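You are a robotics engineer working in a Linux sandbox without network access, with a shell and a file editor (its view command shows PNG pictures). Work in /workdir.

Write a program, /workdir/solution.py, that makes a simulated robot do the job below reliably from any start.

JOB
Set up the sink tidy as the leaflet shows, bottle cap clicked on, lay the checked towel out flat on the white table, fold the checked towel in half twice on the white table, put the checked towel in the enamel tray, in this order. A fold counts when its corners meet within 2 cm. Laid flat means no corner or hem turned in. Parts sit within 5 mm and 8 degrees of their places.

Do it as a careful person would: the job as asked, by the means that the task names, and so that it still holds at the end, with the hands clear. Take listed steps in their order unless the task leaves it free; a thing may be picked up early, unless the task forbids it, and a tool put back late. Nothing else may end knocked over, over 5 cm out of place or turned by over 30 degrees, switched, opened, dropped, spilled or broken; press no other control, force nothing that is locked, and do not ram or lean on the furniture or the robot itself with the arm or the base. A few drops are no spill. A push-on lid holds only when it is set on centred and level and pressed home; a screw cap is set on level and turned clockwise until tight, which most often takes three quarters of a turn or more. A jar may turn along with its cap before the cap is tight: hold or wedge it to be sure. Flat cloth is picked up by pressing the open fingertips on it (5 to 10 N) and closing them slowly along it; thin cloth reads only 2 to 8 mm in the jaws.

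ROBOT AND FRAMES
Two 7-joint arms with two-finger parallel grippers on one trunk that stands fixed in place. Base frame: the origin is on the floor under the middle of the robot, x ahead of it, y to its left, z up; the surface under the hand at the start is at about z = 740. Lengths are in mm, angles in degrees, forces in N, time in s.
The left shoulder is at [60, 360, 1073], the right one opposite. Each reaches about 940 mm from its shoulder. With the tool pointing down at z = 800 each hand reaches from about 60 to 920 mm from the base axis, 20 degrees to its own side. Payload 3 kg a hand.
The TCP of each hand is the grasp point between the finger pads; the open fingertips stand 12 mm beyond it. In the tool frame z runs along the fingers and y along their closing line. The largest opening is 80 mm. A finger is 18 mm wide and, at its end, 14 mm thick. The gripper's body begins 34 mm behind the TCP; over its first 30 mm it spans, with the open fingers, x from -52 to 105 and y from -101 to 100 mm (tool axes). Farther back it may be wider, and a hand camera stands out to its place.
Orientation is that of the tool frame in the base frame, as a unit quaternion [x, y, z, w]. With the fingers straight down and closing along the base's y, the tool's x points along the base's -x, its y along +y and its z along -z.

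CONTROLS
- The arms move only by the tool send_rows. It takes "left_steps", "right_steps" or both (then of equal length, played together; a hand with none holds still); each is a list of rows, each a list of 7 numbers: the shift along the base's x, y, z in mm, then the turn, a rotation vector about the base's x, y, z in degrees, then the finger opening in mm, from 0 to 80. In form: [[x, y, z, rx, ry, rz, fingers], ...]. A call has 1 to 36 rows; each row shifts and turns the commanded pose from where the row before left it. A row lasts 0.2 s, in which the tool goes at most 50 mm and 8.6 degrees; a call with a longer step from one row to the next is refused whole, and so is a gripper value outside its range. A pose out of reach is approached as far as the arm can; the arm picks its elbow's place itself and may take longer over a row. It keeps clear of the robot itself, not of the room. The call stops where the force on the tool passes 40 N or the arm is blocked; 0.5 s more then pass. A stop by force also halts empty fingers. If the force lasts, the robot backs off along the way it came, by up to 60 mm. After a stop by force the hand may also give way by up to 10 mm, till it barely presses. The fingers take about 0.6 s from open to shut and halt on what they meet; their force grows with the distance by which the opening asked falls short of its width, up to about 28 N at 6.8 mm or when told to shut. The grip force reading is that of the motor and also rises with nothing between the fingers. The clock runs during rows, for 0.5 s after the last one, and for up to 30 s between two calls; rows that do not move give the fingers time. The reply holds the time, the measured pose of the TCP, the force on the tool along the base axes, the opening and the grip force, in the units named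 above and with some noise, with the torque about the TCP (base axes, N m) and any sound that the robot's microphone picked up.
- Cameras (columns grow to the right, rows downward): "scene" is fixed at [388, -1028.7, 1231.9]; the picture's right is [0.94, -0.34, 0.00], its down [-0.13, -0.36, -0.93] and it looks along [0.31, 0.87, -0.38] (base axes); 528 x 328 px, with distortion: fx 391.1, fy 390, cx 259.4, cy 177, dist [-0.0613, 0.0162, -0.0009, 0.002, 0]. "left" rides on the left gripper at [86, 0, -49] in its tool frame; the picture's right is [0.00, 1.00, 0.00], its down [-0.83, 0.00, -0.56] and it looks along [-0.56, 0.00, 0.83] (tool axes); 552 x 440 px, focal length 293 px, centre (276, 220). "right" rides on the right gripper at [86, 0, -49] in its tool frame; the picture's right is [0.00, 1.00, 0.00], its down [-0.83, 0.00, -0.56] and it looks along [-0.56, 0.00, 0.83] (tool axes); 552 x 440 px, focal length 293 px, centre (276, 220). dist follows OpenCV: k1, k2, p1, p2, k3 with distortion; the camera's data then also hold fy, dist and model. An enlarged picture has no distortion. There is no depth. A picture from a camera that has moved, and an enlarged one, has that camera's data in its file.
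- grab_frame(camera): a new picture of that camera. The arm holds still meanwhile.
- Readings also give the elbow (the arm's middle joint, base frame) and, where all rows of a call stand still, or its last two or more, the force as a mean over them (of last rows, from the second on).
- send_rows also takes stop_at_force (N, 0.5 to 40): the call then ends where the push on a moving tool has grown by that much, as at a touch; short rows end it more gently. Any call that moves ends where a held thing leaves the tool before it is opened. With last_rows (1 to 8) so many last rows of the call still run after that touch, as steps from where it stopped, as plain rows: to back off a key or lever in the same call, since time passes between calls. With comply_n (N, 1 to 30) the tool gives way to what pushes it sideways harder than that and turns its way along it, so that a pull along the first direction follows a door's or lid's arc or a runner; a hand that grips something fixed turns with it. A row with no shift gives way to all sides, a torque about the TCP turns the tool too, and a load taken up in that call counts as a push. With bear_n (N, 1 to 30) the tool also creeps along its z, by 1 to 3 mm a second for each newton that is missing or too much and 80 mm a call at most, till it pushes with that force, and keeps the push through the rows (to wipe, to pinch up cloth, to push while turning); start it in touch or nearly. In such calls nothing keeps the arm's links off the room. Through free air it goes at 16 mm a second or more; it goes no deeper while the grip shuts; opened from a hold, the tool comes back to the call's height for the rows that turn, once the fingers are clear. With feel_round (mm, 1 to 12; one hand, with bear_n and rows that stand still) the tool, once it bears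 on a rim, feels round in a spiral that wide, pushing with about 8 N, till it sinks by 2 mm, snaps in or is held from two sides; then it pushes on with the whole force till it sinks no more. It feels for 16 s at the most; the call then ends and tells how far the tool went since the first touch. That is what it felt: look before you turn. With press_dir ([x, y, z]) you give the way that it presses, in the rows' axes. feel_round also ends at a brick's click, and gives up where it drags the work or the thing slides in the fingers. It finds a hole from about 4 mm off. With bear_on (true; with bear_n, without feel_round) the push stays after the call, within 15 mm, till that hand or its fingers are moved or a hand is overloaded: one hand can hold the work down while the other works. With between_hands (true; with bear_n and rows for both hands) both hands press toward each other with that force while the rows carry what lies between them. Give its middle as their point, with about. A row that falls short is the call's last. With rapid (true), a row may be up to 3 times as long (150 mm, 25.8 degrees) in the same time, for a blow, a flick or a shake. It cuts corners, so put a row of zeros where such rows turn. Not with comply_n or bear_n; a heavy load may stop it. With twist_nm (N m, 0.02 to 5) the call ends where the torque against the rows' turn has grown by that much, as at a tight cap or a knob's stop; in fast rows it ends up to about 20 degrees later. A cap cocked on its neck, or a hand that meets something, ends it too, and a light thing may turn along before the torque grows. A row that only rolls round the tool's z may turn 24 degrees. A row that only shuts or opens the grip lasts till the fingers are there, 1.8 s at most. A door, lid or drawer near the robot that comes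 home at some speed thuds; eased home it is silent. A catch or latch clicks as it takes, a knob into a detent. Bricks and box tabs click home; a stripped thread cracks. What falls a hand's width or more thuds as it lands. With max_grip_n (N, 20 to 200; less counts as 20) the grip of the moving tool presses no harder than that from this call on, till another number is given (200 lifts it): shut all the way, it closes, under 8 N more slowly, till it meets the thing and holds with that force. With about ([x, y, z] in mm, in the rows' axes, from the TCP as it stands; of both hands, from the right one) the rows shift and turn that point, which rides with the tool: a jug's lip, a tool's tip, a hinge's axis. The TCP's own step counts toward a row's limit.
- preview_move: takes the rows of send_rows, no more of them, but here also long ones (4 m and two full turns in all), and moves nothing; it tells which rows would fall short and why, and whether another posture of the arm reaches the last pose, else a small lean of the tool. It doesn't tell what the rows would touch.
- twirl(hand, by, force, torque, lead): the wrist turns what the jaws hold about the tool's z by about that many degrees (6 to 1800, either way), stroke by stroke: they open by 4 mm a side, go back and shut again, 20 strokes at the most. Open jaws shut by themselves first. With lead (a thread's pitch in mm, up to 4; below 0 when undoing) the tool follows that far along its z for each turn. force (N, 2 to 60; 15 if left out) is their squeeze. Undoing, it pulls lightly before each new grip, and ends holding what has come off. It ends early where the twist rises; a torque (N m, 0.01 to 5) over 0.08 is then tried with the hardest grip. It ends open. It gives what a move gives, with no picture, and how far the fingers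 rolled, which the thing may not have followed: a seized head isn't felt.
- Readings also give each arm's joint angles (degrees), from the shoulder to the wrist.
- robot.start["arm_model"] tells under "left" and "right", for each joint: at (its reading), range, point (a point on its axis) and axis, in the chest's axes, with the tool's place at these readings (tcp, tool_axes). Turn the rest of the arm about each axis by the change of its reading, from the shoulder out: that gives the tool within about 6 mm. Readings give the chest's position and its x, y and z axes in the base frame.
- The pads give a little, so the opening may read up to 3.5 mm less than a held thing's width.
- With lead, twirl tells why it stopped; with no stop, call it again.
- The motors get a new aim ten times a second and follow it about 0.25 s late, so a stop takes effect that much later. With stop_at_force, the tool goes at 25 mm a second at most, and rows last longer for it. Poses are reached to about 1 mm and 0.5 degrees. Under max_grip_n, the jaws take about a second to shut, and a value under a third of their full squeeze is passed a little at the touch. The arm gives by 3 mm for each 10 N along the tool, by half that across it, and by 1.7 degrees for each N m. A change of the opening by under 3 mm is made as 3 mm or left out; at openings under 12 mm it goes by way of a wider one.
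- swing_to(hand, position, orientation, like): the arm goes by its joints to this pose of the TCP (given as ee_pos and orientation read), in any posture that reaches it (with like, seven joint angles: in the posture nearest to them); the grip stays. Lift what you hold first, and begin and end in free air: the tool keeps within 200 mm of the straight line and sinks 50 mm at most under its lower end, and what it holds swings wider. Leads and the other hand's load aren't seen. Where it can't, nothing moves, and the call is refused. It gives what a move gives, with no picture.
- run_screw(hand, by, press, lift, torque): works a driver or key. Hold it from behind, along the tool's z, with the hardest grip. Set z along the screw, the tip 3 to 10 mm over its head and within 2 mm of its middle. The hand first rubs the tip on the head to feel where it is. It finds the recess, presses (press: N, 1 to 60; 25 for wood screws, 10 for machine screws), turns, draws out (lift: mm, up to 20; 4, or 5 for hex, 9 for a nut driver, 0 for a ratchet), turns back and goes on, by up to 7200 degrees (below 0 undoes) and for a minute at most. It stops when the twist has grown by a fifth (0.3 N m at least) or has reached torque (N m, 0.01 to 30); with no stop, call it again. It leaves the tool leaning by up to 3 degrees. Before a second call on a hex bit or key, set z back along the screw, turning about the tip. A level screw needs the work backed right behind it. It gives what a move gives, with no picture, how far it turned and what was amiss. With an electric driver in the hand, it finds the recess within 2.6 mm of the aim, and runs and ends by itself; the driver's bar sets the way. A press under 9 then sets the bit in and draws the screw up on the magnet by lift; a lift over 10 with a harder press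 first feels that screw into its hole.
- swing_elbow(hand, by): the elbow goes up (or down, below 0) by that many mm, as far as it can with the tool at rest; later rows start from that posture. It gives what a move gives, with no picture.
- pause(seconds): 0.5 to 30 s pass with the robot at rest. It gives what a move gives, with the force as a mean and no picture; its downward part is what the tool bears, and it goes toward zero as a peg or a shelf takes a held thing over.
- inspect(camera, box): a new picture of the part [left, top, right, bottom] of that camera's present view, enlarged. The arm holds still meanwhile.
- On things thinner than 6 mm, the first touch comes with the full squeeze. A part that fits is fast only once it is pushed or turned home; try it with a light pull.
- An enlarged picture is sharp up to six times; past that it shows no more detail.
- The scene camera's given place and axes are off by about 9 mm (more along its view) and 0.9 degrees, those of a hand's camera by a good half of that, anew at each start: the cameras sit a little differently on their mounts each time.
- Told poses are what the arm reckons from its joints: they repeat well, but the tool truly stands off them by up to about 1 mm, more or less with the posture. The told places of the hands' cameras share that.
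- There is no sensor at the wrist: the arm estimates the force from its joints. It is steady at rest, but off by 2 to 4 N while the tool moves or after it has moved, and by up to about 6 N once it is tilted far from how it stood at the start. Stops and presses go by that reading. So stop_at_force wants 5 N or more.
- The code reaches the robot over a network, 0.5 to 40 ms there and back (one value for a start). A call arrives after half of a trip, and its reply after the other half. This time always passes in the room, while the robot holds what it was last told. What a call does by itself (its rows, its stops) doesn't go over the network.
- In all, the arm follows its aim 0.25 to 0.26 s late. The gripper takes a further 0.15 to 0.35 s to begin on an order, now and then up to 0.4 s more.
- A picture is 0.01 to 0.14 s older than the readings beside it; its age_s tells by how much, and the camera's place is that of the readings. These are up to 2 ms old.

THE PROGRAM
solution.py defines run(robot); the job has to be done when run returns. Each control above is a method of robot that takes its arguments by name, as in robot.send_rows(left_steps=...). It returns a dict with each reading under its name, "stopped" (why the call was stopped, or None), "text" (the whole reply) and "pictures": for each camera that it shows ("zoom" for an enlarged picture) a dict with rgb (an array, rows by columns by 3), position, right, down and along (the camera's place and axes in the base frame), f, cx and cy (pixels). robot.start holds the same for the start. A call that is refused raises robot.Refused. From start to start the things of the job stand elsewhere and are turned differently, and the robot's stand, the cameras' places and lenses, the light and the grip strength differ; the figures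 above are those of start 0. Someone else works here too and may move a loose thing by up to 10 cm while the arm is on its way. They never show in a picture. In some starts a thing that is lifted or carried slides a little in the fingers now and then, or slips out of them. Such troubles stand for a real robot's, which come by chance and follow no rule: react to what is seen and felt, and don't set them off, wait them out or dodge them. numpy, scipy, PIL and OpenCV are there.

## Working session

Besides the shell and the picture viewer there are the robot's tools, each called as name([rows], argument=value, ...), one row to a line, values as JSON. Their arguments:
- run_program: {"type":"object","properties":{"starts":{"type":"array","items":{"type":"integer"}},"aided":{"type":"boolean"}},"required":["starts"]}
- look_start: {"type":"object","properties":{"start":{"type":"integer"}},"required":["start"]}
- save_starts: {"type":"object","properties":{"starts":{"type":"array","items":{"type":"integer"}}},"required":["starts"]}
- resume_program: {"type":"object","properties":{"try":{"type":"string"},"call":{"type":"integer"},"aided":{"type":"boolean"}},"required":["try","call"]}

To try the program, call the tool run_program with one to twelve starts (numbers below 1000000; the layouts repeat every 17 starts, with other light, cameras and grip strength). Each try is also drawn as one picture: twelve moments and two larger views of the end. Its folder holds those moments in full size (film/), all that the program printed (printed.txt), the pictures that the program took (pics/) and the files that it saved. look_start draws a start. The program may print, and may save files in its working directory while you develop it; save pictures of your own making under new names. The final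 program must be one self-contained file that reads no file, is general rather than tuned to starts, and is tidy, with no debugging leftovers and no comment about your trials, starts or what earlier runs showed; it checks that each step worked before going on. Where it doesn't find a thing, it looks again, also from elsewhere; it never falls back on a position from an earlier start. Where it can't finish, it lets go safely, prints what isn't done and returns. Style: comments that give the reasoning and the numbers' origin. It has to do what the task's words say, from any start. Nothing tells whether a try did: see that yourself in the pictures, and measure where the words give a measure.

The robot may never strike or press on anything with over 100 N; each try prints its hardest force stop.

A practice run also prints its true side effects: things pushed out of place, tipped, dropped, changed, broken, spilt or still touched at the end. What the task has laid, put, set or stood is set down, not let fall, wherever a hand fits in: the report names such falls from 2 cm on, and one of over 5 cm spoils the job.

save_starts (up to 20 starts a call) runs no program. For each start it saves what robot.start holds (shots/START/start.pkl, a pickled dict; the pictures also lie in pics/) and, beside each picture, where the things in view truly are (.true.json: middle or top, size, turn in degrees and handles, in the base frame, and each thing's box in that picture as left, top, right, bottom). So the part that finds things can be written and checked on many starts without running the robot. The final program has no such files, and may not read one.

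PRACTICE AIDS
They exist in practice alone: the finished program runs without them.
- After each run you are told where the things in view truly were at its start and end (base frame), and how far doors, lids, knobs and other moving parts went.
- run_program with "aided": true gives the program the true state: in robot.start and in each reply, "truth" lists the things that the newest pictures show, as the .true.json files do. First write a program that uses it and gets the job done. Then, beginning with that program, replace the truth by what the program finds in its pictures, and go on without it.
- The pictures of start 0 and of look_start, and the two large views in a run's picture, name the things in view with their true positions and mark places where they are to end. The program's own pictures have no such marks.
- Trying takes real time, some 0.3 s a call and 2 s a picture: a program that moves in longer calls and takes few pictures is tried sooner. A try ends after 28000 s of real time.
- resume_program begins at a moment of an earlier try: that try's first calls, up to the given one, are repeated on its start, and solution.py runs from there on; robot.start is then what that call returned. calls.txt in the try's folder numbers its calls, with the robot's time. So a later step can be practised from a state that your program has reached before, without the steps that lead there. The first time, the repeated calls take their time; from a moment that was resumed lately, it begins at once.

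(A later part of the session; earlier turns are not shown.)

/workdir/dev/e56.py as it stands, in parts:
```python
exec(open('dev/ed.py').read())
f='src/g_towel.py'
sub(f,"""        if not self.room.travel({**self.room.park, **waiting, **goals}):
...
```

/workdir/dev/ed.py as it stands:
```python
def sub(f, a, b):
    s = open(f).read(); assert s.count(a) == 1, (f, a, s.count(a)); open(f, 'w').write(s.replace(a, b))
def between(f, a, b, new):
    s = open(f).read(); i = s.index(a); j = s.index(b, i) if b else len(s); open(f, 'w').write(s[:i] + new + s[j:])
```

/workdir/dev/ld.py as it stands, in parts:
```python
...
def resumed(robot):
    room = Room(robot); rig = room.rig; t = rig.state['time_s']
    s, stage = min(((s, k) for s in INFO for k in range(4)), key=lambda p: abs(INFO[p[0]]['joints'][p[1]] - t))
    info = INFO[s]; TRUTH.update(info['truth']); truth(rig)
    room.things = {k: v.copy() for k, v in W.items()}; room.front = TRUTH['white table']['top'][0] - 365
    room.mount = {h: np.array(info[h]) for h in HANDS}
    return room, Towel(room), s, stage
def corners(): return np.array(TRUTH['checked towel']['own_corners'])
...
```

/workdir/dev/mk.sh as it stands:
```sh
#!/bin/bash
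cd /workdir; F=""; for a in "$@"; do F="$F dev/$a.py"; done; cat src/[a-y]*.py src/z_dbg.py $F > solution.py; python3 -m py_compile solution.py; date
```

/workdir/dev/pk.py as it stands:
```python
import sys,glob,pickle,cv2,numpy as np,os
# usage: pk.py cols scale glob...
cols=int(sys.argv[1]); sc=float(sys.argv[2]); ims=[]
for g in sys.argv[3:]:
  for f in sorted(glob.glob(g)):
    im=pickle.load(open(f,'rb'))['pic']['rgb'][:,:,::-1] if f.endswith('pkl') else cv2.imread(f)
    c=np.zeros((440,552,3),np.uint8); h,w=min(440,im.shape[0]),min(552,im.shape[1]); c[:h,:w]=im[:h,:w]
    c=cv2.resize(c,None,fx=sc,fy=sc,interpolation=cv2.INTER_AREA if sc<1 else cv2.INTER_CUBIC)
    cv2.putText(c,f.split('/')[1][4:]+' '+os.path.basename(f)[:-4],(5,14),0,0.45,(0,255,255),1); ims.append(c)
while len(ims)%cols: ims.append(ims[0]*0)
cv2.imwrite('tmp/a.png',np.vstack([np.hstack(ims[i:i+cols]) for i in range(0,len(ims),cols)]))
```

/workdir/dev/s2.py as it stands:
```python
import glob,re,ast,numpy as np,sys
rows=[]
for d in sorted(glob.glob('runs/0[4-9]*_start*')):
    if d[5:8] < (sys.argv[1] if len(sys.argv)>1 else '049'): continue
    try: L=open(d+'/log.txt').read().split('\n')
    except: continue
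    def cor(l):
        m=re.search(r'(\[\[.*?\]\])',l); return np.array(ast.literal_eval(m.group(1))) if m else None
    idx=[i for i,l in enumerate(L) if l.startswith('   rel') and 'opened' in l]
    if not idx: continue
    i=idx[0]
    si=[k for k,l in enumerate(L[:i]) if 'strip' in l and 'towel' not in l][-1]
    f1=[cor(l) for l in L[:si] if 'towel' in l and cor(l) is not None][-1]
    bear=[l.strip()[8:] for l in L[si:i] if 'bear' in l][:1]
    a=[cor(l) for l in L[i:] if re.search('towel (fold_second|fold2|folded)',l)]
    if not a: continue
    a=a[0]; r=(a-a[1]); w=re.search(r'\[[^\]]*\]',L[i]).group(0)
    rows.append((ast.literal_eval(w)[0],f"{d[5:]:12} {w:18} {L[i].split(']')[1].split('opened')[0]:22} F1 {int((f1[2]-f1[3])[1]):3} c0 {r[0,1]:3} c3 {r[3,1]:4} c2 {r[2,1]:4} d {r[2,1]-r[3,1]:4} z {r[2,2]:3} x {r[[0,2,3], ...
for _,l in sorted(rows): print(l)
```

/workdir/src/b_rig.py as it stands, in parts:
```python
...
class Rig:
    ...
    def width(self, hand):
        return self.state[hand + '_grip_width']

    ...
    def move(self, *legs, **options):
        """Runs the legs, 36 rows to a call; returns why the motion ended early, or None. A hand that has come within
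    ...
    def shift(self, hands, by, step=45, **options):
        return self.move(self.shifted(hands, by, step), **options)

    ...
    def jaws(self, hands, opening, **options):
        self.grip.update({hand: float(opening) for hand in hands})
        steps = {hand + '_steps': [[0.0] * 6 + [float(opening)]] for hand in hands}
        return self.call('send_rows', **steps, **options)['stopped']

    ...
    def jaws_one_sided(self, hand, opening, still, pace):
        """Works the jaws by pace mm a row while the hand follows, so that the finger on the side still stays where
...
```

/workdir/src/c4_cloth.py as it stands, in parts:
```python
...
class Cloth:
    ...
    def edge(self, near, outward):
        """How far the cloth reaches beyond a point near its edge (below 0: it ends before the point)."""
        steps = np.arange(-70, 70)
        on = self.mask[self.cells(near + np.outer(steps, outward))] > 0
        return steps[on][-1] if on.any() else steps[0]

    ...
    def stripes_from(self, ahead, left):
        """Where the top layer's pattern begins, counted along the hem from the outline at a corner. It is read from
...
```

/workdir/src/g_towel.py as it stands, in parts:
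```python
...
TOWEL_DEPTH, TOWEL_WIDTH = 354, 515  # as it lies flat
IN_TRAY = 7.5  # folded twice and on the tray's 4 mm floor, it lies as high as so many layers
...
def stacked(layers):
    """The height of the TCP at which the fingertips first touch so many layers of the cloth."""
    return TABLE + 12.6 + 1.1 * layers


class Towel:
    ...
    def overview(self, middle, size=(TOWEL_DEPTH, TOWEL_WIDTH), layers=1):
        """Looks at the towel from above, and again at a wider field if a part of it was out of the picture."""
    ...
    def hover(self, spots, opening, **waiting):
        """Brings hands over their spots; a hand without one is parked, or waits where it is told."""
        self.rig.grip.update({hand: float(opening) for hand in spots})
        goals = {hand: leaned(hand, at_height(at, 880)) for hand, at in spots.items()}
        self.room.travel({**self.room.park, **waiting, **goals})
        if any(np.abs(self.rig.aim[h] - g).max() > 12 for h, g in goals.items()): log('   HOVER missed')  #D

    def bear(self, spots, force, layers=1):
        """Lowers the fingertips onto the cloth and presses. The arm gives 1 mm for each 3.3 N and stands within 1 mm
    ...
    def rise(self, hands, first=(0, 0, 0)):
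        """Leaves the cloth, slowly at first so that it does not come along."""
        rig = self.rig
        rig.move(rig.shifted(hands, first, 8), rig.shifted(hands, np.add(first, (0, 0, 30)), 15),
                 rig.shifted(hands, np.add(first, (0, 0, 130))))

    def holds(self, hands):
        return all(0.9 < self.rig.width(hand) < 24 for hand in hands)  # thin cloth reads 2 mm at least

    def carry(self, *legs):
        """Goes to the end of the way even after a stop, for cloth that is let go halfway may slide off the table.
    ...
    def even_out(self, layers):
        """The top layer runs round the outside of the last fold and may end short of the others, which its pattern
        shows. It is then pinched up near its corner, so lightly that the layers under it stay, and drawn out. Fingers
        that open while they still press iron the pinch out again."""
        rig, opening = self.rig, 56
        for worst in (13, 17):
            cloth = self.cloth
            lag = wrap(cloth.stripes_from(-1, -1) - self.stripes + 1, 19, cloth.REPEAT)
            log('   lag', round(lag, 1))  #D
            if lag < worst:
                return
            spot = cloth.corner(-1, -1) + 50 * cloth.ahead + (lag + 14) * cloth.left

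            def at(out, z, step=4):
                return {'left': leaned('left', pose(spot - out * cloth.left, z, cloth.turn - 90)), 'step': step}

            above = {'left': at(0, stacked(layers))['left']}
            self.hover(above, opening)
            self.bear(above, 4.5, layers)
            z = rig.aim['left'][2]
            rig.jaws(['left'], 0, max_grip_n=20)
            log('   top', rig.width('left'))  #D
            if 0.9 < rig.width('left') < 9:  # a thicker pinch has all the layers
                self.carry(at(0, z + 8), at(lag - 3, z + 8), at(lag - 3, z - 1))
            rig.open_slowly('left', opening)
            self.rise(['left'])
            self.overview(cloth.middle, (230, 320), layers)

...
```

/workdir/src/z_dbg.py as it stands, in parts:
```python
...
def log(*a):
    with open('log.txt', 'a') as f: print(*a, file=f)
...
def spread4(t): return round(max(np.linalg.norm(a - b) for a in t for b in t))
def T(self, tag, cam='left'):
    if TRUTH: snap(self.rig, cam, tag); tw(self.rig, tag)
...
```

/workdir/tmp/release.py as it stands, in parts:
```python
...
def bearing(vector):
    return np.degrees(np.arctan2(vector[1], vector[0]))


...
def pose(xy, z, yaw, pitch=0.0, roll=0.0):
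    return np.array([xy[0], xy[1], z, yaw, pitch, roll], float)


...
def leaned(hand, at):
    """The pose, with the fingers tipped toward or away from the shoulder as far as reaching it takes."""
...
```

```bash
cd /workdir && for r in 057 058 060 061; do echo == $r; grep -n "^V = \|_load(towel\|^TUGS" runs/${r}_start75/solution.py; grep -v cloth runs/${r}_start75/log.txt | cut -c1-140 | sed -n 3,7p; done; grep -n "tube\|bear 8" runs/065_start88/log.txt runs/055_start76/log.txt; python3 dev/pk.py 4 0.8 'runs/066_start75/00[3-9]*.pkl' 'runs/058_start75/00[3-5]*.pkl' 'runs/060_start75/00[3-4]*.pkl'
```

```text
== 057
1925:    w = cross_load(towel, *V)
1928:V = (7, 40, 9)
1947:V = (9, 24, 10, 7)
   bear 10 [[7.4], [10.0]] [751.3]
  [474] towel borne [[401, -144, 742], [398, -141, 741], [403, -140, 747], [399, -143, 746]] 760.0 0.27 sides [4, 8, 5, 5] spread 8 w 24.4 8
  [476] towel shut [[400, -146, 742], [398, -143, 741], [398, -129, 747], [399, -145, 749]] 767.0 0.26 sides [4, 15, 16, 7] spread 18 w 8.1 
  [478] towel lifted [[400, -139, 742], [397, -136, 741], [398, -122, 747], [399, -138, 749]] 782.0 0.25 sides [4, 15, 16, 7] spread 18 w 2.
  [479] towel high [[401, -113, 742], [398, -110, 741], [399, -95, 747], [400, -112, 749]] 798.0 0.25 sides [4, 16, 17, 7] spread 19 w 2.0 8
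== 058
1925:    w = cross_load(towel, *V)
1928:V = (7, 40, 9)
1963:    w = line_load(towel, 16, 30, 8, 2)
   bear 8 [[2.8], [6.0]] [751.9]
  [474] towel borne [[401, -144, 742], [398, -141, 741], [403, -140, 747], [399, -143, 746]] 760.0 0.27 sides [4, 8, 5, 5] spread 8 w 30.2 8
  [481] towel shut [[401, -144, 742], [398, -141, 741], [403, -139, 747], [399, -143, 746]] 763.0 0.26 sides [4, 8, 6, 5] spread 8 w 0.0 80.
   STOP stopped in row 3 (left hand): the held thing left the tool; the commanded pose is now the  [[482.0, 94.0, 779.0, 0.0, 0.0, -1.0]]
  [482] towel lifted [[401, -144, 742], [398, -141, 741], [403, -139, 747], [399, -143, 746]] 760.0 0.26 sides [4, 8, 6, 5] spread 8 w 0.0 8
== 060
1925:    w = cross_load(towel, *V)
1928:V = (7, 40, 9)
1968:    w = line_load(towel, 16, 30, 8, 2)
1973:TUGS = [(14, 45, 36, 5, 22, 8), (14, 45, 36, 5, 12, 8)]
   bear 8 [[3.7], [7.0]] [751.9]
   STOP one-sided stopped in row 5 (left hand): the held thing left the tool; the commanded pose is now the 
  [477] towel shut [[401, -144, 742], [398, -141, 741], [402, -139, 747], [399, -143, 746]] 761.0 0.26 sides [4, 7, 5, 5] spread 7 w 0.0 80.
  [478] towel lifted [[401, -144, 742], [398, -141, 741], [402, -139, 747], [399, -143, 746]] 759.0 0.26 sides [4, 7, 5, 5] spread 7 w 0.0 8
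  [496] towel line_load [[401, -144, 742], [398, -141, 741], [402, -139, 747], [399, -143, 746]] 759.0 0.26 sides [4, 7, 5, 5] spread 7 w 80
== 061
1925:    w = cross_load(towel, *V)
1928:V = (7, 40, 9)
1974:    w = lane_load(towel, *V)
1977:V = (16, 30, 48)
   bear 8 [[2.6], [5.9], [7.9]] [750.8]
  [477] towel shut [[401, -144, 742], [398, -141, 741], [403, -138, 747], [399, -143, 747]] 763.0 0.26 sides [4, 8, 6, 5] spread 8 w 7.3 80.
  [479] towel lifted [[401, -136, 742], [399, -133, 741], [405, -126, 747], [401, -134, 748]] 796.0 0.24 sides [4, 11, 9, 6] spread 12 w 3.4
  [498] towel lane_load [[432, 179, 746], [428, 179, 745], [432, 196, 750], [434, 183, 752]] 779.0 0.26 sides [4, 18, 13, 7] spread 18 w 79.
runs/065_start88/log.txt:157:   bear 8 [[6.2]] [753.0]
runs/065_start88/log.txt:158:   tube 16 0.0
runs/065_start88/log.txt:162:   bear 8 [[6.6]] [753.0]
runs/065_start88/log.txt:163:   tube 18 4.3
runs/065_start88/log.txt:167:   bear 8 [[4.1], [6.2]] [751.9]
runs/065_start88/log.txt:168:   tube 21 8.5
runs/055_start76/log.txt:123:   bear 8 [[3.0], [4.8], [7.0]] [750.8]
runs/055_start76/log.txt:124:   tube 16 7.8
runs/055_start76/log.txt:128:   bear 8 [[0.1], [2.4], [5.5], [10.1]] [749.7]
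runs/055_start76/log.txt:129:   tube 22 5.4
```

View /workdir/tmp/a.png

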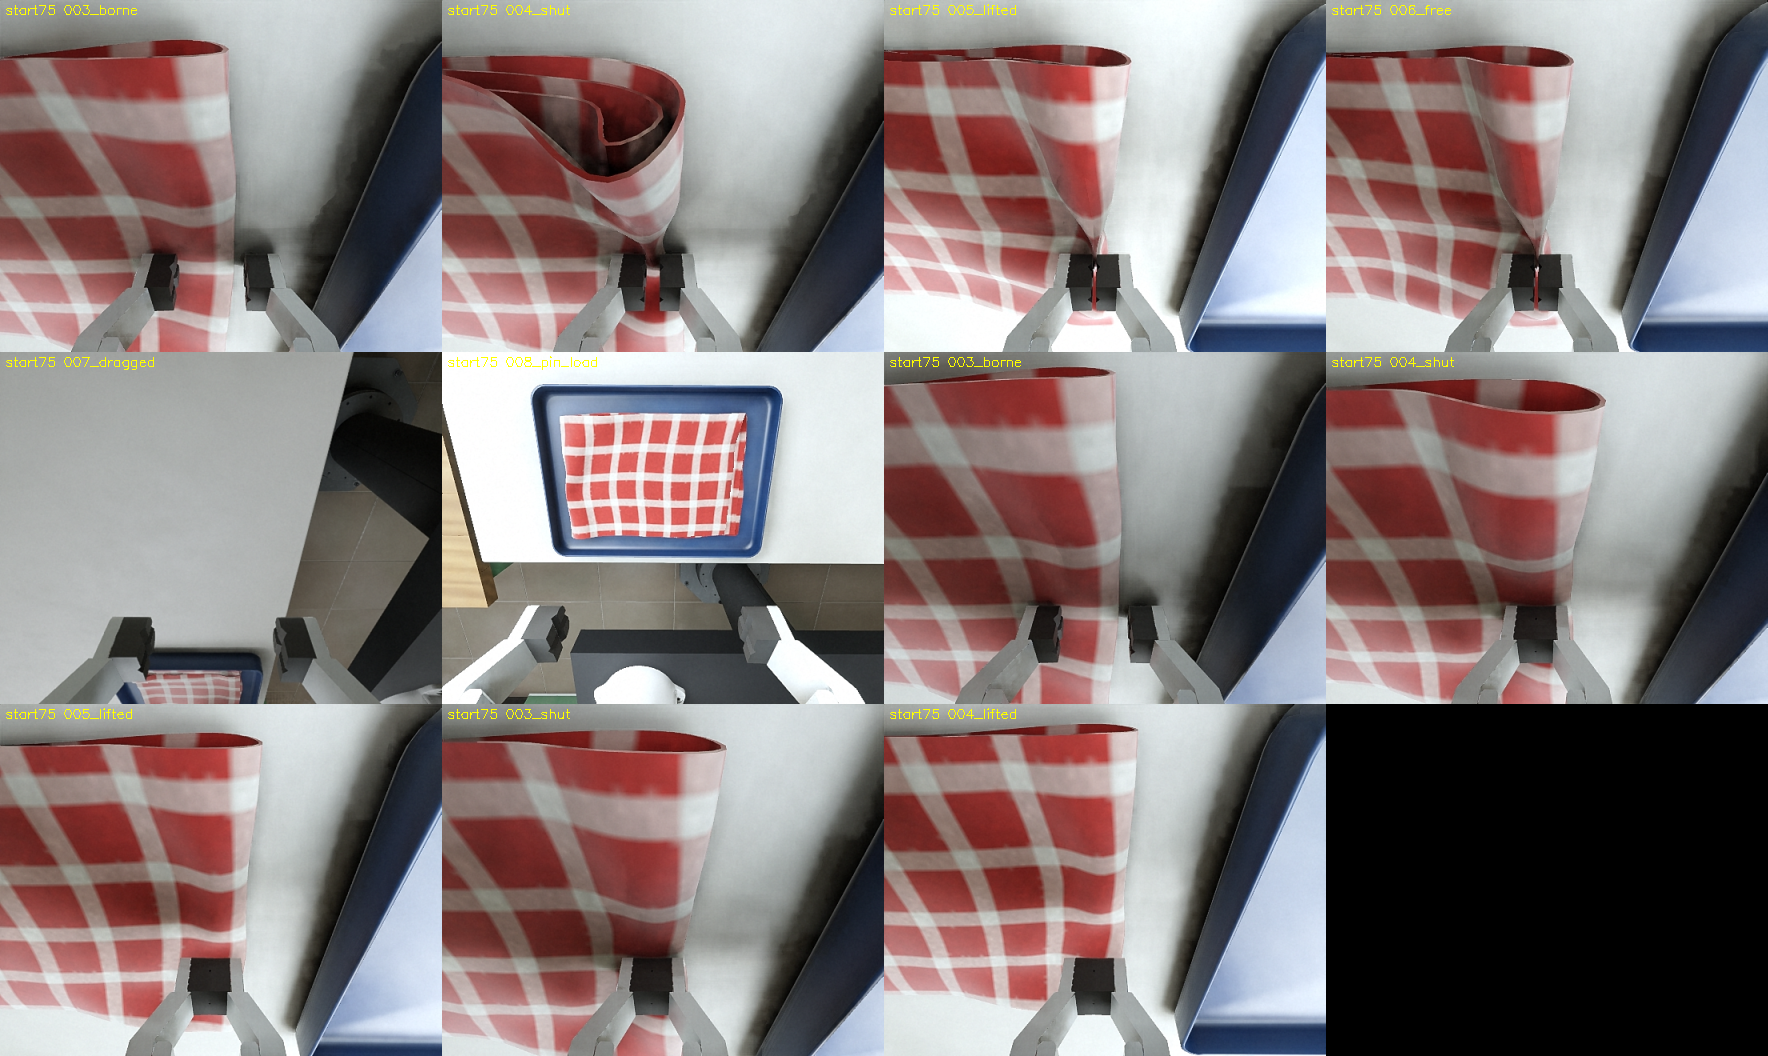

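```bash
cd /workdir && python3 dev/s2.py 2>&1 | tail -50 | cut -c1-170; cat src/h_run.py
```

```text
055_start69  [3.1, 3.1, 3.1]     slack 2 aside 2       F1   4 c0  -3 c3   -8 c2   -1 d    7 z   6 x [3, -1, 2] ['[[4.7], [7.3], [9.1]] [749.1]']
053_start42  [3.2, 3.2, 3.2]     slack 2 aside 2       F1   6 c0  -5 c3  -10 c2   -6 d    4 z   7 x [1, -1, 0] ['[[10.1]] [751.3]']
053_start50  [3.4, 3.4, 3.6]     slack 3 aside 3       F1   8 c0  -7 c3   -8 c2   -5 d    3 z  10 x [2, -2, 1] ['[[10.9]] [751.3]']
055_start67  [3.4, 3.4, 3.4]     slack 6 aside 0       F1   6 c0  -6 c3  -11 c2    4 d   15 z  13 x [2, -3, -1] ['[[12.1]] [751.3]']
065_start81  [4.4, 4.4, 4.4]     slack 2 aside 0       F1   5 c0  -5 c3   -4 c2   10 d   14 z   7 x [-4, 0, 0] ['[[3.3], [5.9], [8.6]] [749.1]']
065_start83  [4.4, 3.9, 3.9]     slack 5 aside 1       F1   5 c0  -5 c3   -7 c2    9 d   16 z   8 x [2, 2, 2] ['[[10.1]] [751.3]']
053_start46  [4.5, 3.8, 3.8]     slack 6 aside -0      F1   5 c0  -4 c3  -15 c2   -2 d   13 z   7 x [2, 5, 6] ['[[14.5]] [751.3]']
053_start44  [5.2, 4.8, 5.2]     slack 15 aside 1      F1   7 c0  -5 c3   -4 c2    1 d    5 z   7 x [3, 1, 0] ['[[7.3], [7.0], [9.5]] [749.1]']
055_start74  [5.8, 5.5, 5.5]     slack 3 aside 3       F1   5 c0  -6 c3  -11 c2   -5 d    6 z   5 x [-1, -4, -2] ['[[5.5], [8.3]] [750.2]']
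065_start80  [5.8, 5.8, 5.8]     slack 1 aside -2      F1   5 c0  -4 c3  -21 c2   16 d   37 z   0 x [2, -14, 2] ['[[7.1], [10.0]] [750.2]']
065_start78  [5.9, 5.5, 5.9]     slack 18 aside 1      F1   3 c0  -4 c3    0 c2    4 d    4 z   8 x [2, 1, -1] ['[[9.9]] [751.3]']
065_start84  [6.5, 4.6, 4.6]     slack 15 aside 0      F1   6 c0  -5 c3   -4 c2    2 d    6 z  15 x [0, 3, 1] ['[[6.7], [9.9]] [750.2]']
055_start66  [6.6, 3.1, 3.5]     slack 7 aside 1       F1   5 c0  -4 c3  -12 c2    4 d   16 z   5 x [2, 1, 0] ['[[8.9]] [751.3]']
053_start43  [6.9, 6.3, 6.3]     slack 20 aside 1      F1   7 c0  -5 c3  -19 c2  -11 d    8 z   8 x [3, 2, 3] ['[[3.5], [5.9], [8.7]] [749.1]']
053_start52  [7.0, 3.2, 3.2]     slack 6 aside 0       F1   4 c0  -4 c3  -15 c2   -3 d   12 z  11 x [2, 0, 1] ['[[9.0]] [751.3]']
055_start76  [7.1, 6.5, 6.5]     slack 2 aside -2      F1   6 c0  -6 c3    3 c2   12 d    9 z   9 x [0, 1, 3] ['[[13.8]] [751.3]']
065_start77  [8.2, 3.4, 3.4]     slack 3 aside 1       F1   7 c0  -5 c3  -10 c2   -5 d    5 z   9 x [2, 0, -1] ['[[9.5]] [751.3]']
065_start87  [8.3, 3.2, 3.2]     slack 5 aside 1       F1   6 c0  -6 c3   -6 c2   -1 d    5 z   5 x [4, 5, 3] ['[[7.6]] [751.3]']
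055_start71  [10.7, 4.1, 4.1]    slack 5 aside 1       F1   7 c0  -7 c3   -5 c2    6 d   11 z  13 x [2, 4, 1] ['[[18.2]] [751.3]']
055_start70  [13.0, 7.3, 7.3]    slack 5 aside 1       F1   7 c0  -5 c3   -2 c2    0 d    2 z   5 x [4, 6, 4] ['[[1.5], [4.2], [6.8], [9.3]] [748.0]']
055_start72  [13.2, 3.2, 3.2]    slack 3 aside -1      F1   5 c0  -5 c3   -6 c2   -6 d    0 z   4 x [3, 4, 3] ['[[18.1]] [751.3]']
055_start73  [13.3, 3.1, 3.1]    slack 5 aside 0       F1   7 c0  -5 c3   -7 c2   -7 d    0 z  10 x [1, 4, -2] ['[[6.4], [6.8], [9.4]] [749.1]']
055_start75  [13.7, 3.1, 3.1]    slack 5 aside 5       F1   4 c0  -3 c3   -2 c2    1 d    3 z   6 x [3, 5, 1] ['[[4.0], [7.7]] [750.2]']
065_start79  [13.7, 3.0, 3.4]    slack 3 aside 3       F1   6 c0  -4 c3   -2 c2   -4 d   -2 z   6 x [2, 4, 1] ['[[10.9]] [751.3]']
053_start51  [14.0, 14.0, 14.0]  slack 10 aside 3      F1   7 c0  -5 c3  -15 c2  -11 d    4 z   3 x [2, -1, -4] ['[[9.1]] [751.3]']
055_start68  [14.0, 3.2, 3.6]    slack 4 aside 2       F1   9 c0  -6 c3   -1 c2   -3 d   -2 z   5 x [3, 7, 1] ['[[7.1], [10.2]] [750.2]']
065_start88  [14.1, 3.8, 3.8]    slack 4 aside 3       F1   5 c0  -7 c3   -3 c2    4 d    7 z  10 x [2, 5, 1] ['[[5.9], [8.7]] [750.2]']
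065_start82  [14.8, 14.8, 14.8]  slack 9 aside 2       F1   4 c0  -2 c3  -13 c2   -5 d    8 z   5 x [1, -6, -4] ['[[8.0]] [751.3]']
053_start41  [15.0, 7.7, 7.3]    slack 5 aside 3       F1   6 c0  -5 c3  -33 c2  -12 d   21 z   5 x [4, 4, 7] ['[[4.6], [7.5], [10.2]] [749.1]']
053_start45  [15.4, 15.4, 15.4]  slack 9 aside 3       F1   5 c0  -4 c3  -13 c2   -5 d    8 z   8 x [2, -8, -4] ['[[1.6], [5.9], [8.7]] [749.1]']
065_start85  [16.3, 6.1, 6.1]    slack 4 aside 1       F1   7 c0  -2 c3   -4 c2    2 d    6 z   8 x [2, -5, -2] ['[[4.8], [7.2], [9.9]] [749.1]']
065_start86  [16.7, 16.5, 16.7]  slack 8 aside 2       F1   5 c0  -4 c3  -14 c2   -6 d    8 z  10 x [2, -5, -4] ['[[8.1]] [751.3]']


# ---- The job ----

def run(robot):
    room = Room(robot)
    to_do = ['setting up the sink tidy', 'laying the towel flat', 'folding it twice', 'putting it in the tray']
    try:
        room.survey()
        Assembly(room).build()
        say(room.rig, 'built'); print([seated(room.rig, n)[1:] for n in SEATS])  #D
        to_do.pop(0)
        towel = Towel(room)
        towel.make_room()
        towel.overview(room.towel, (420, 330))
        for step in (towel.lay_flat, towel.fold_twice, towel.put_in_tray):
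            step()
            to_do.pop(0)
    except (GiveUp, robot.Refused) as trouble:
        print(f'Not done: {", ".join(to_do)}; {trouble}.')
        log('GAVE UP', trouble)  #D
    room.withdraw()
```

```bash
cd /workdir && rm -rf src_bak5 && cp -r src src_bak5 && python3 - <<'E'
exec(open('dev/ed.py').read())
sub('src/g_towel.py', """            self.bear(above, 4.5, layers)
            z = rig.aim['left'][2]
            rig.jaws(['left'], 0, max_grip_n=20)
            log('   top', rig.width('left'))  #D
""", """            for force in (2.5, 4.5, 6.5):
                rig.jaws(['left'], opening)
                self.bear(above, force, layers + 0.5)
                z = rig.aim['left'][2]
                rig.jaws(['left'], 0, max_grip_n=20)
                log('   top', rig.width('left'))  #D
                if rig.width('left') > 0.9:
                    break
                rig.shift(['left'], (0, 0, 30), 10)
""")
E
cat > dev/pin.py <<'E'
def R(tag, b):
    c = corners(); a = c - c[1]; print(tag, (a - b)[[0, 2, 3]].astype(int).tolist(), end='; ')
def roll_load(self, inners, force, roll):
    rig = self.rig; cl = self.cloth; ahead, left = cl.ahead, cl.left; tray = self.room.things['tray']
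    c = corners(); b = c - c[1]
    near = cl.middle + TOWEL_WIDTH / 4 * left; fold = near + cl.edge(near, left) * left
    at = lambda xy, z, step: {'left': leaned('left', pose(xy, z, bearing(ahead))), 'step': step}
    w = []
    for inner in inners:
        hold = fold - inner * left; opening = inner + 15
        spot = {'left': at(hold + opening / 2 * left, stacked(0), 0)['left'] - np.r_[np.zeros(5), roll]}
        self.hover(spot, opening) if not w else rig.jaws(['left'], opening)
        self.bear(spot, force, 2)
        rig.jaws_one_sided('left', 0, -left, 6); w += [inner, rig.width('left')]; T(self, 'shut'); R('shut', b)
        rig.move(at(hold + 5 * left, 790, 10)); w.append(rig.width('left'))
        if self.holds(['left']): break
    end = tray[:2] + (TOWEL_WIDTH / 4 - inner + 10) * left
    self.carry(at(hold + 25 * left, 806, 10), at(end - 60 * left, 806, 16), at(end, 776, 10)); w.append(rig.width('left'))
    rig.jaws(['left'], 30)
    self.rise(['left'], (*(12 * left), 4))
    self.overview(tray[:2], (270, 360), IN_TRAY); R('end', b)
    print(w, spread4(corners()))
def run(robot):
    room, towel, s, stage = resumed(robot); rig = room.rig
    T(towel, 'before'); c = corners()
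    towel.overview(c[1, :2] + [88, 128], (230, 320), 4)
    towel.stripes = towel.cloth.stripes_from(-1, -1) - 4
    roll_load(towel, (7, 10, 13, 16), 10, 6)
    towel.stripes -= 3
    towel.even_out(IN_TRAY)
E
dev/mk.sh info055 ld pin
```

```text
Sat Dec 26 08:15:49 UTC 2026
```

resume_program(try="055_start75", call=231, aided=true)

```text
start 75: the program ran to its end; ended at 527 s after 39 calls; force stops 0; side effects: none; picture: runs/067_start75/film.png
truly, at the start (base frame, mm): sink tidy middle [502.0, -379.0, 756.0], turned -31.0 degrees; dish sponge middle [674.0, -426.0, 769.0], turned 11.0 degrees; brush cup middle [532.0, -203.0, 773.0], turned -119.0 degrees; pot brush middle [433.0, -514.0, 790.0], turned 130.0 degrees; soap bottle middle [699.0, -209.0, 797.0], turned -104.0 degrees; bottle cap middle [743.0, -335.0, 753.0], turned -171.0 degrees; checked towel middle [579.0, 33.0, 753.0], its own corners [[400.0, -35.0, 741.0], [715.0, -116.0, 741.0], [758.0, 95.0, 746.0], [443.0, 183.0, 741.0]], 39% lying open; white table top [725.0, 20.0, 740.0], turned 90.0 degrees; towel tray top [568.0, 336.0, 744.0], turned -77.0 degrees; enamel tray middle [568.0, 336.0, 754.0], turned -77.0 degrees
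truly, at the end (base frame, mm): sink tidy middle [502.0, -379.0, 756.0], turned -31.0 degrees; dish sponge middle [521.0, -347.0, 775.0], turned -31.0 degrees; brush cup middle [461.0, -372.0, 779.0], turned -140.0 degrees; pot brush middle [460.0, -371.0, 800.0], turned 149.0 degrees; soap bottle middle [527.0, -413.0, 803.0], turned -33.0 degrees; bottle cap middle [527.0, -413.0, 860.0], turned 172.0 degrees; checked towel middle [481.0, -21.0, 743.0], its own corners [[400.0, -146.0, 742.0], [398.0, -143.0, 741.0], [402.0, -141.0, 747.0], [399.0, -145.0, 747.0]], 26% lying open; white table top [725.0, 20.0, 740.0], turned 90.0 degrees; towel tray top [496.0, 325.0, 744.0], turned 0.0 degrees; enamel tray middle [496.0, 325.0, 754.0], turned 0.0 degrees
shut [[-1, 0, 0], [0, 1, 0], [0, 0, 0]]; shut [[-1, 0, 0], [0, 1, 0], [0, 0, 0]]; shut [[-1, -1, 0], [0, 1, 0], [0, 0, 0]]; shut [[-1, -1, 0], [-1, 1, 0], [0, 0, 0]]; end [[-1, 0, 0], [-1, 1, 0], [0, 0, 1]]; [7, 0.0, 0.0, 10, 0.0, 0.0, 13, 0.0, 0.0, 16, 0.0, 0.0, 0.0] 7
```

```bash
cd /workdir && grep -v cloth runs/067_start75/log.txt | cut -c1-150
```

```text
  [453] towel before [[401, -144, 742], [398, -141, 741], [403, -140, 747], [399, -143, 746]] 760.0 0.27 sides [4, 8, 5, 5] spread 8 w 23.8 80.1
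  [462] towel run [[401, -144, 742], [398, -141, 741], [403, -140, 747], [399, -143, 746]] 760.0 0.27 sides [4, 8, 5, 5] spread 8 w 80.1 80.1
   bear 10 [[4.8], [9.7]] [751.3]
  [476] towel shut [[400, -142, 742], [398, -139, 741], [403, -137, 747], [399, -141, 746]] 759.0 0.26 sides [4, 8, 6, 4] spread 8 w 0.0 80.1
   bear 10 [[4.6], [8.3]] [751.3]
  [486] towel shut [[400, -142, 742], [398, -139, 741], [403, -137, 747], [399, -141, 746]] 759.0 0.26 sides [4, 8, 6, 4] spread 8 w 0.0 80.1
   STOP stopped in row 4 (left hand): the held thing left the tool; the commanded pose is now the  [[481.0, 101.0, 781.0, -0.0, 0.0, -2.0]]
   bear 10 [[8.0]] [752.4]
  [494] towel shut [[400, -143, 742], [398, -139, 741], [403, -137, 747], [399, -141, 746]] 759.0 0.26 sides [5, 8, 6, 5] spread 8 w 0.0 80.1
   STOP stopped in row 3 (left hand): the held thing left the tool; the commanded pose is now the  [[480.0, 100.0, 778.0, -0.0, -0.0, -2.0]]
   bear 10 [[8.3]] [752.4]
  [503] towel shut [[400, -147, 742], [398, -143, 741], [402, -141, 747], [399, -145, 746]] 760.0 0.26 sides [5, 7, 5, 5] spread 8 w 0.0 80.1
  [522] towel roll_load [[400, -146, 742], [398, -143, 741], [402, -141, 747], [399, -145, 747]] 759.0 0.26 sides [4, 7, 5, 5] spread 7 w 80.1 80.1
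  [526] towel roll_load [[400, -146, 742], [398, -143, 741], [402, -141, 747], [399, -145, 747]] 759.0 0.26 sides [4, 7, 5, 5] spread 7 w 80.1 80.1
   lag 7.7
```

```bash
cd /workdir && sed -i 's/roll_load(towel, (7, 10, 13, 16), 10, 6)/roll_load(towel, (21, 25), 8, 2)/' dev/pin.py && dev/mk.sh info055 ld pin
```

```text
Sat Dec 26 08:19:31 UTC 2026
```

resume_program(try="055_start75", call=231, aided=true)

```text
start 75: the program ran to its end; ended at 496 s after 18 calls; force stops 0; side effects: none; picture: runs/068_start75/film.png
truly, at the start (base frame, mm): sink tidy middle [502.0, -379.0, 756.0], turned -31.0 degrees; dish sponge middle [674.0, -426.0, 769.0], turned 11.0 degrees; brush cup middle [532.0, -203.0, 773.0], turned -119.0 degrees; pot brush middle [433.0, -514.0, 790.0], turned 130.0 degrees; soap bottle middle [699.0, -209.0, 797.0], turned -104.0 degrees; bottle cap middle [743.0, -335.0, 753.0], turned -171.0 degrees; checked towel middle [579.0, 33.0, 753.0], its own corners [[400.0, -35.0, 741.0], [715.0, -116.0, 741.0], [758.0, 95.0, 746.0], [443.0, 183.0, 741.0]], 39% lying open; white table top [725.0, 20.0, 740.0], turned 90.0 degrees; towel tray top [568.0, 336.0, 744.0], turned -77.0 degrees; enamel tray middle [568.0, 336.0, 754.0], turned -77.0 degrees
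truly, at the end (base frame, mm): sink tidy middle [502.0, -379.0, 756.0], turned -31.0 degrees; dish sponge middle [521.0, -347.0, 775.0], turned -31.0 degrees; brush cup middle [461.0, -372.0, 779.0], turned -140.0 degrees; pot brush middle [460.0, -371.0, 800.0], turned 149.0 degrees; soap bottle middle [527.0, -413.0, 803.0], turned -33.0 degrees; bottle cap middle [527.0, -413.0, 860.0], turned 172.0 degrees; checked towel middle [490.0, 331.0, 747.0], its own corners [[402.0, 209.0, 746.0], [400.0, 211.0, 745.0], [405.0, 217.0, 751.0], [402.0, 210.0, 751.0]], 26% lying open; white table top [725.0, 20.0, 740.0], turned 90.0 degrees; towel tray top [496.0, 320.0, 744.0], turned 0.0 degrees; enamel tray middle [496.0, 320.0, 754.0], turned 0.0 degrees
shut [[0, 0, 0], [0, 0, 0], [0, 0, 0]]; end [[-1, 1, 0], [0, 5, 0], [1, 1, 1]]; [21, 7.8, 7.3, 7.3] 10
```

```bash
cd /workdir && grep -v cloth runs/068_start75/log.txt | cut -c1-150; cat src/f_tidy.py
```

```text
  [453] towel before [[401, -144, 742], [398, -141, 741], [403, -140, 747], [399, -143, 746]] 760.0 0.27 sides [4, 8, 5, 5] spread 8 w 23.8 80.1
  [462] towel run [[401, -144, 742], [398, -141, 741], [403, -140, 747], [399, -143, 746]] 760.0 0.27 sides [4, 8, 5, 5] spread 8 w 80.1 80.1
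   bear 8 [[3.1], [4.1], [6.4]] [750.8]
  [477] towel shut [[401, -143, 742], [398, -140, 741], [403, -139, 747], [399, -142, 746]] 769.0 0.26 sides [4, 8, 5, 5] spread 8 w 7.8 80.1
  [496] towel roll_load [[402, 209, 746], [400, 211, 745], [405, 217, 751], [402, 210, 751]] 767.0 0.26 sides [3, 10, 8, 5] spread 10 w 80.1 80.1
   lag 12.4
# ---- The sink tidy ----

DEPTHS = {'sponge': 26, 'cup': 26, 'brush': 62, 'bottle': 26, 'cap': 14}  # how far each goes in, or on
GRIP_HEIGHTS = {'sponge': 49, 'cup': 62, 'brush': 90, 'bottle': 112, 'cap': 16}  # near the top, to clear the others
# How far from its foot the jaws can hold a part that has fallen, the best first.
WAISTS = {'sponge': [28], 'cup': [48, 33, 18], 'brush': [66, 90, 25], 'bottle': [72, 45, 20, 111], 'cap': [9]}
# The jaws' opening to take a part, some 12 mm clear on each side, and the smaller one to let it go among the others.
OPENINGS = {'sponge': (45, 36), 'cup': (76, 64), 'brush': (56, 44), 'bottle': (48, 40), 'cap': (54, 44)}


def grip_pose(name, place, grip):
    """A grip is a shift along the part's length, the hand's yaw from the part's, and the hand's pitch and roll."""
    along, turn, pitch, roll = grip
    xy = place[:2] + along * heading(place[3])
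    return pose(xy, place[2] + GRIP_HEIGHTS[name], wrap(place[3] + turn, middle_yaw('right', xy)), pitch, roll)


class Assembly:
    """The right hand sets up the sink tidy."""

    def __init__(self, room):
        self.room, self.rig = room, room.rig

    def seat(self, name):
        """The part's place in the tidy. The cap goes where the bottle really stands, within the play of its hole."""
        place = in_tidy(self.room.things['tidy'], name)
        return np.r_[self.room.things['bottle'][:2], place[2:]] if name == 'cap' else place

    def merits(self, name, place, grips, opening):
        """Grips are good that clear the other things and are in easy reach, there and well above."""
        poses = np.array([grip_pose(name, place, grip) for grip in grips])
        clear = np.minimum(clearance(poses, hand_points(opening), self.room.others(name)), 16)
        reached = [in_reach('right', at) and in_reach('right', at + 130 * UP) for at in poses]
        twist = poses[:, 3] - middle_yaw('right', place)
        return np.where(reached, clear, -999) - np.abs(twist + 30) / 60 - np.maximum(np.abs(twist) - 145, 0) / 3

    def plan(self, name):
        """The grips on the part where it stands and at its seat. A round part may be turned on the way, and a sponge
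        that is taken askew turns to lie along the pads."""
        flat = name == 'sponge'
        turns = [side + off for side in (0, 180) for off in range(-20, 21, 10)] if flat else range(0, 360, 10)
        grips = np.array([(along, turn, pitch, roll) for along in ((0, -22, 22) if flat else (0,)) for turn in turns
                          for pitch in (0, 12, -12, 22, 32) for roll in (range(-18, 19, 9) if flat else (0,))], float)
        along, turn, pitch, roll = grips.T
        askew = np.abs(wrap(turn, 0, 180)) * flat
        here = self.merits(name, self.room.things[name], grips, OPENINGS[name][0]) - askew / 5 - np.abs(roll) / 4
        there = self.merits(name, self.seat(name), grips, OPENINGS[name][1]) - 99 * (askew + np.abs(roll))
        leeway = {'sponge': 20, 'bottle': 0}.get(name, 180)
        alike = (along[:, None] == along) & (pitch[:, None] == pitch) & (np.abs(wrap(turn[:, None] - turn)) <= leeway)
        merit = np.minimum.outer(here, there) + 0.2 * np.maximum.outer(here, there)
        merit -= np.abs(pitch) / 5 + np.abs(along) / 8  # upright and in the middle is best
        first, last = np.unravel_index(np.where(alike, merit, -np.inf).argmax(), merit.shape)
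        log('  plan', name, grips[first], grips[last], round(here[first], 1), round(there[last], 1))  #D
        if min(here[first], there[last]) < -25:
            raise GiveUp(f'there is no room to take the {name}')
        return grips[first], grips[last]

    def read_label(self):
        """Goes round the bottle until an end of its label has been seen well."""
        room, views, lead = self.room, [], 0
        for view in room.orbit('right', room.things['bottle'][:3] + [0, 0, 50], 210, 4, (-12, 0, 15, 30, 42)):
            views.append(view)
            if not room.confirm('bottle', views):
                return False
            room.things['bottle'][3], lead = label_yaw(room.things['bottle'], views, room.others('bottle'))
            if lead > 1.5:
                break
        return lead > 0.3

    def carry(self, name, load, goal):
        """Takes the held part, given as points in the tool frame, to the goal, no higher than the things on the way
        demand. Tells whether it arrived."""
        rig = self.rig
        points = np.vstack([hand_points(rig.width('right')), load])
        things = {**self.room.others(name), 'table': TABLE_TOP + 10 * UP}
        for _ in range(3):
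            start = rig.aim['right']
            count = 3 + int(max(np.linalg.norm((goal - start)[:2]) / 28, np.abs(goal - start)[3:].sum() / 8))
            way = np.linspace(at_height(start, min(start[2], goal[2])), at_height(goal, min(start[2], goal[2])), count)
            for at in way:
                while at[2] < 1100 and clearance(at, points, things)[0] < 9:
                    at[2] += 5
            heights = ndimage.maximum_filter1d(np.maximum(way[:, 2], np.r_[start[2], np.zeros(count - 2), goal[2]]), 3)
            way[:, 2] = np.minimum(np.maximum.accumulate(heights), np.maximum.accumulate(heights[::-1])[::-1])
            stopped = rig.move(*[{'right': at, 'step': 30} for at in (*way, goal)])
            if not stopped or not self.holds() or 'force' in stopped or 'blocked' in stopped:
                break
        say(rig, 'carried', ['right'])  #D
        return not stopped and self.holds()

    def holds(self):
        return self.rig.width('right') > 8  # the squeezed sponge is the thinnest part, at 13 mm

    def take(self, pick):
        """Comes down from above and shuts the jaws; tells whether the part is in them."""
        if self.rig.go('right', pick + 20 * UP, 25):
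            return False
        self.rig.trim('right')
        if self.rig.go('right', pick, 10):
            return False
        self.rig.jaws(['right'], 0, max_grip_n=200)
        say(self.rig, 'gripped', ['right']); log('    off', (self.rig.measured('right') - pick)[:3].round(1))  #D
        return self.holds()

    def lower(self, goal):
        """Goes down to a little below the goal, or till the part touches; gives the height that is then left."""
        self.rig.go('right', goal - 3 * UP, 4, stop_at_force=8)
        log('   lowered', (self.rig.measured('right') - goal)[:3].round(1))  #D
        return self.rig.measured('right')[2] - goal[2]

    def insert(self, name, goal):
        """Lowers the part into its seat. The holes leave about 1.3 mm of play, so after a touch on the rim it is lifted
        and tried a little to each side; rubbing round on the rim would push the light tidy away."""
        rig = self.rig
        for aside in ((0, 0), *2 * circle(6)[[0, 3, 1, 4, 2, 5]]):
            aim = goal + np.r_[aside, np.zeros(4)]
            clear = goal[2] + DEPTHS[name] + 6
            rig.move({'right': at_height(rig.aim['right'], max(clear, rig.aim['right'][2])), 'step': 10},
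                     {'right': at_height(aim, clear), 'step': 10})
            rig.trim('right')
            if self.lower(aim) < 0.45 * DEPTHS[name]:
                return self.holds()
        return False

    def press_home(self):
        """Presses the cap down until it has clicked. Push fits take up to 30 N, and the robot stops itself at 40."""
        for force in (24, 32, 32):
            self.rig.shift(['right'], (0, 0, -14), 1.5, stop_at_force=force)
            say(self.rig, 'pressed', ['right'])  #D
            if 'snap' in self.rig.heard:
                return
        raise GiveUp('the cap does not click')

    def let_go(self, opening):
        self.rig.jaws(['right'], opening)
        at = self.rig.aim['right']
        self.rig.move({'right': at + 30 * UP, 'step': 15}, {'right': leaned('right', at_height(at, 945))})

    def put(self, name):
        """One attempt to bring a standing part to its seat; tells whether it went in."""
        room, rig = self.room, self.rig
        if name == 'bottle' and not self.read_label():
            return False
        first, last = self.plan(name)
        wide, narrow = OPENINGS[name]
        rig.grip['right'] = float(wide)
        if not (room.travel({'right': grip_pose(name, room.things[name], first) + 70 * UP})
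                and room.confirm(name, [room.look('right')])):
            return False
        errors(room, name)  #D
        pick = grip_pose(name, room.things[name], first)
        seat, above = self.seat(name), (DEPTHS[name] + 16) * UP
        goal = grip_pose(name, seat, last)
        load = in_tool(goal, to_base(seat, hull_of(name)))
        if self.take(pick) and self.carry(name, load, goal + above):
            tidy, others = room.things['tidy'], {**room.others('tidy'), name: seat + above}
            place, met = fit('tidy', tidy, [room.look('right')], others, loose('tidy'))
            log('   tidy', (place - tidy)[[0, 1, 3]].round(1), round(met, 2), 'true', seated(rig, name))  #D
            rig.heard = ''
            if met > 0.45 and np.linalg.norm((place - tidy)[:2]) < 6 and self.insert(name, goal):
                if name == 'cap':
                    self.press_home()
                room.things[name] = seat + np.r_[(rig.measured('right') - goal)[:2], np.zeros(4)]
                self.let_go(narrow)
                return True
            # The seat is not as it was seen, so the part goes back while the tidy is looked at anew.
            if self.holds():
                self.carry(name, load, pick + 16 * UP)
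        self.set_down(name, pick, wide)
        if not room.confirm('tidy', list(room.orbit('right', room.things['tidy'][:3] + [0, 0, 30], 240, 3))):
            room.find('tidy', room.things['tidy'][:2])
        return False

    def set_down(self, name, goal, opening):
        """Lowers what the jaws still hold before they open, and notes where the part is to be sought."""
        at = self.rig.aim['right']
        if self.holds() and self.rig.grip['right'] == 0:
            self.lower(at_height(at, min(at[2], goal[2])))
        self.room.things[name] = np.r_[at[:2], TABLE, 0, 0, 0]
        self.let_go(opening)

    def is_seated(self, name):
        """Looks from where the hand has let go. The sponge can stick with one end up, which shows only from the side.
        The bottle may have turned in the fingers, so its label is read again."""
        room, seat = self.room, self.seat(name)
        if name == 'sponge':
            views, free = list(room.orbit('right', seat[:3] + [0, 0, 40], 210, 4)), (0, 1, 2, 3, 4)
        else:
            views, free = [room.look('right')], loose(name)
        place, met = fit(name, room.things[name], views, room.others(name), free)
        log('   SEATED', name, (place - seat)[:5].round(1).tolist(), round(met, 2), seated(self.rig, name))  #D
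        # Once a part is down in its hole it cannot be farther off than the play; the brush has 5 mm in its cup.
        off = np.linalg.norm((place - seat)[:3])
        if met < 0.35 or off > {'sponge': 9, 'brush': 8}.get(name, 5) or tilt_of(place) > 7:
            return False
        return name != 'bottle' or not self.read_label() or abs(wrap(room.things[name][3] - seat[3])) < 7

    def rightings(self, name):
        """Ways to take a part however it lies, the best first: the grip, the opening, the part's points in the tool
        frame, the height and pitch at which to set it down, and the change from there to the next grip. With the jaws'
        closing line level and across the part, a change of pitch stands it up. Where there is no room or reach for
        that, the part is only moved, to where the next grip can do it."""
        things = self.room.things
        axes, hull = axes_of(things[name]), to_base(things[name], hull_of(name))
        obstacles = {**things, 'table': TABLE_TOP - 3 * UP, 'tidy': things['tidy'] - 3 * UP}  # fingertips may come near
        ups = [axes[:, 2]]
        if name == 'sponge' and things[name][4:].any():  # too long for the jaws, it is first stood on end if flat
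            ups = [up for up in np.outer((1, -1), axes[:, 0 if abs(axes[2, 1]) > 0.35 else 2]) if up[2] > -0.15]
        ways = []
        for (rank, waist), up, turn, pitch in itertools.product(enumerate(WAISTS[name]), ups, range(0, 360, 15),
                                                                range(-30, 61, 5)):
            hold = to_base(things[name], np.array([0, 0, waist]))
            if name == 'sponge':
                hold = np.r_[(hold + 14 * up)[:2], hull[:, 2].max() - 19]
            yaw = wrap(bearing(up) + turn, middle_yaw('right', hold))
            pick = pose(hold, max(hold[2], hull[:, 2].min() + 17), yaw, pitch)
            width = np.ptp(hull[:, :2] @ heading(yaw + 90))
            hand, load = hand_points(min(width + 24, 80)), in_tool(pick, hull)
            clear = clearance(pick, hand, obstacles)[0] if width < 68 and may_tip('right', pick) else 0
            tilt = np.degrees(np.arccos(np.clip(up[2], -1, 1)))
            # The hand tips by 100 degrees at most; the cap settles on its foot from the 30 that are then left.
            for tip in {0, {0: -1, 180: 1}.get(turn, 0) * min(tilt, 100)} if clear > 3 else ():
                goal = pose((0, 0), TABLE, 0, pitch + tip)
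                part_low, hand_low = (attitude(goal).apply(points)[:, 2].min() for points in (load, hand))
                fall = max(part_low - hand_low + 2, 0)
                merit = (min(clear, 10) - fall - (abs(pitch) + abs(goal[4])) / 10 + 60 * bool(tip)
                         - abs(wrap(turn, 0, 180)) / 30 - 4 * rank)
                later = pose((0, 0), 0, 180 - turn, -25 - pitch) * (tilt > 0 and not tip)
                if fall < (24 if name == 'cap' else 12) and -40 <= goal[4] <= 76:
                    ways.append((merit, pick, min(width + 24, 80), load, goal + (fall - part_low) * UP, later))
        return [way[1:] for way in sorted(ways, key=lambda way: -way[0])]

    def stand_free(self, name):
        """Takes a part, turns it upright, and sets it down on a free spot. Tells whether there was a way to try."""
        room, rig = self.room, self.rig
        others = room.others(name)
        spots = plan_grid((room.front + 70, room.right + 70), (min(room.front + 400, 730), -170), 30)
        for pick, opening, load, goal, later in self.rightings(name)[:60:4]:
            goals = np.array([pose(xy, goal[2], pick[3] + turn, goal[4]) for xy in spots for turn in range(0, 360, 30)])
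            merit = np.minimum(clearance(goals, load, others), 100) / 2
            for poses in (goals + later, goals):
                poses[:, 3] = [wrap(at[3], middle_yaw('right', at)) for at in poses]
                merit += 2 * np.minimum(clearance(poses, np.vstack([hand_points(opening), WRIST_POINTS]), others), 15)
                merit -= [0 if may_tip('right', at) else 999 for at in poses]
            merit -= np.linalg.norm(goals[:, :2] - pick[:2], axis=1) / 20 + np.abs(goals[:, 3] - pick[3]) / 15
            goal = goals[merit.argmax()]
            log('  stand', name, room.things[name].round().tolist(), pick.round().tolist(), goal.round().tolist(), round(merit.max()))  #D
            if rig.reaches('right', [pick + 80 * UP, pick, pick + 60 * UP, goal + 60 * UP, goal]):
                break
        else:
            log('  no way', name, room.things[name].round().tolist())  #D
            return False
        rig.grip['right'] = float(opening)
        if room.travel({'right': pick + 80 * UP}):
            if self.take(pick):
                self.carry(name, load, goal + 16 * UP)
            self.set_down(name, goal, opening)
        return True

    def make_way(self, name):
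        """A fallen part has come to lie against another one, so that one is moved off."""
        room = self.room
        hull = to_base(room.things[name], hull_of(name))
        gaps = {part: distance_to(part, room.things[part], hull).min() for part in SEATS
                if part != name and part not in room.seated}
        for part in sorted(gaps, key=gaps.get):
            if gaps[part] < 90 and self.stand_free(part):
                room.find(part, room.things[part][:2])
                return

    def build(self):
        """Part by part, in the leaflet's order. Whatever went wrong, the next round begins by finding the part."""
        room = self.room
        for name in SEATS:
            for _ in range(12):
                if not room.things[name][4:].any():
                    if self.put(name) and self.is_seated(name):
                        break
                elif not self.stand_free(name):
                    self.make_way(name)
                room.find(name, room.things[name][:2])
            else:
                raise GiveUp(f'the {name} is not in its place')
            room.seated.append(name)
```

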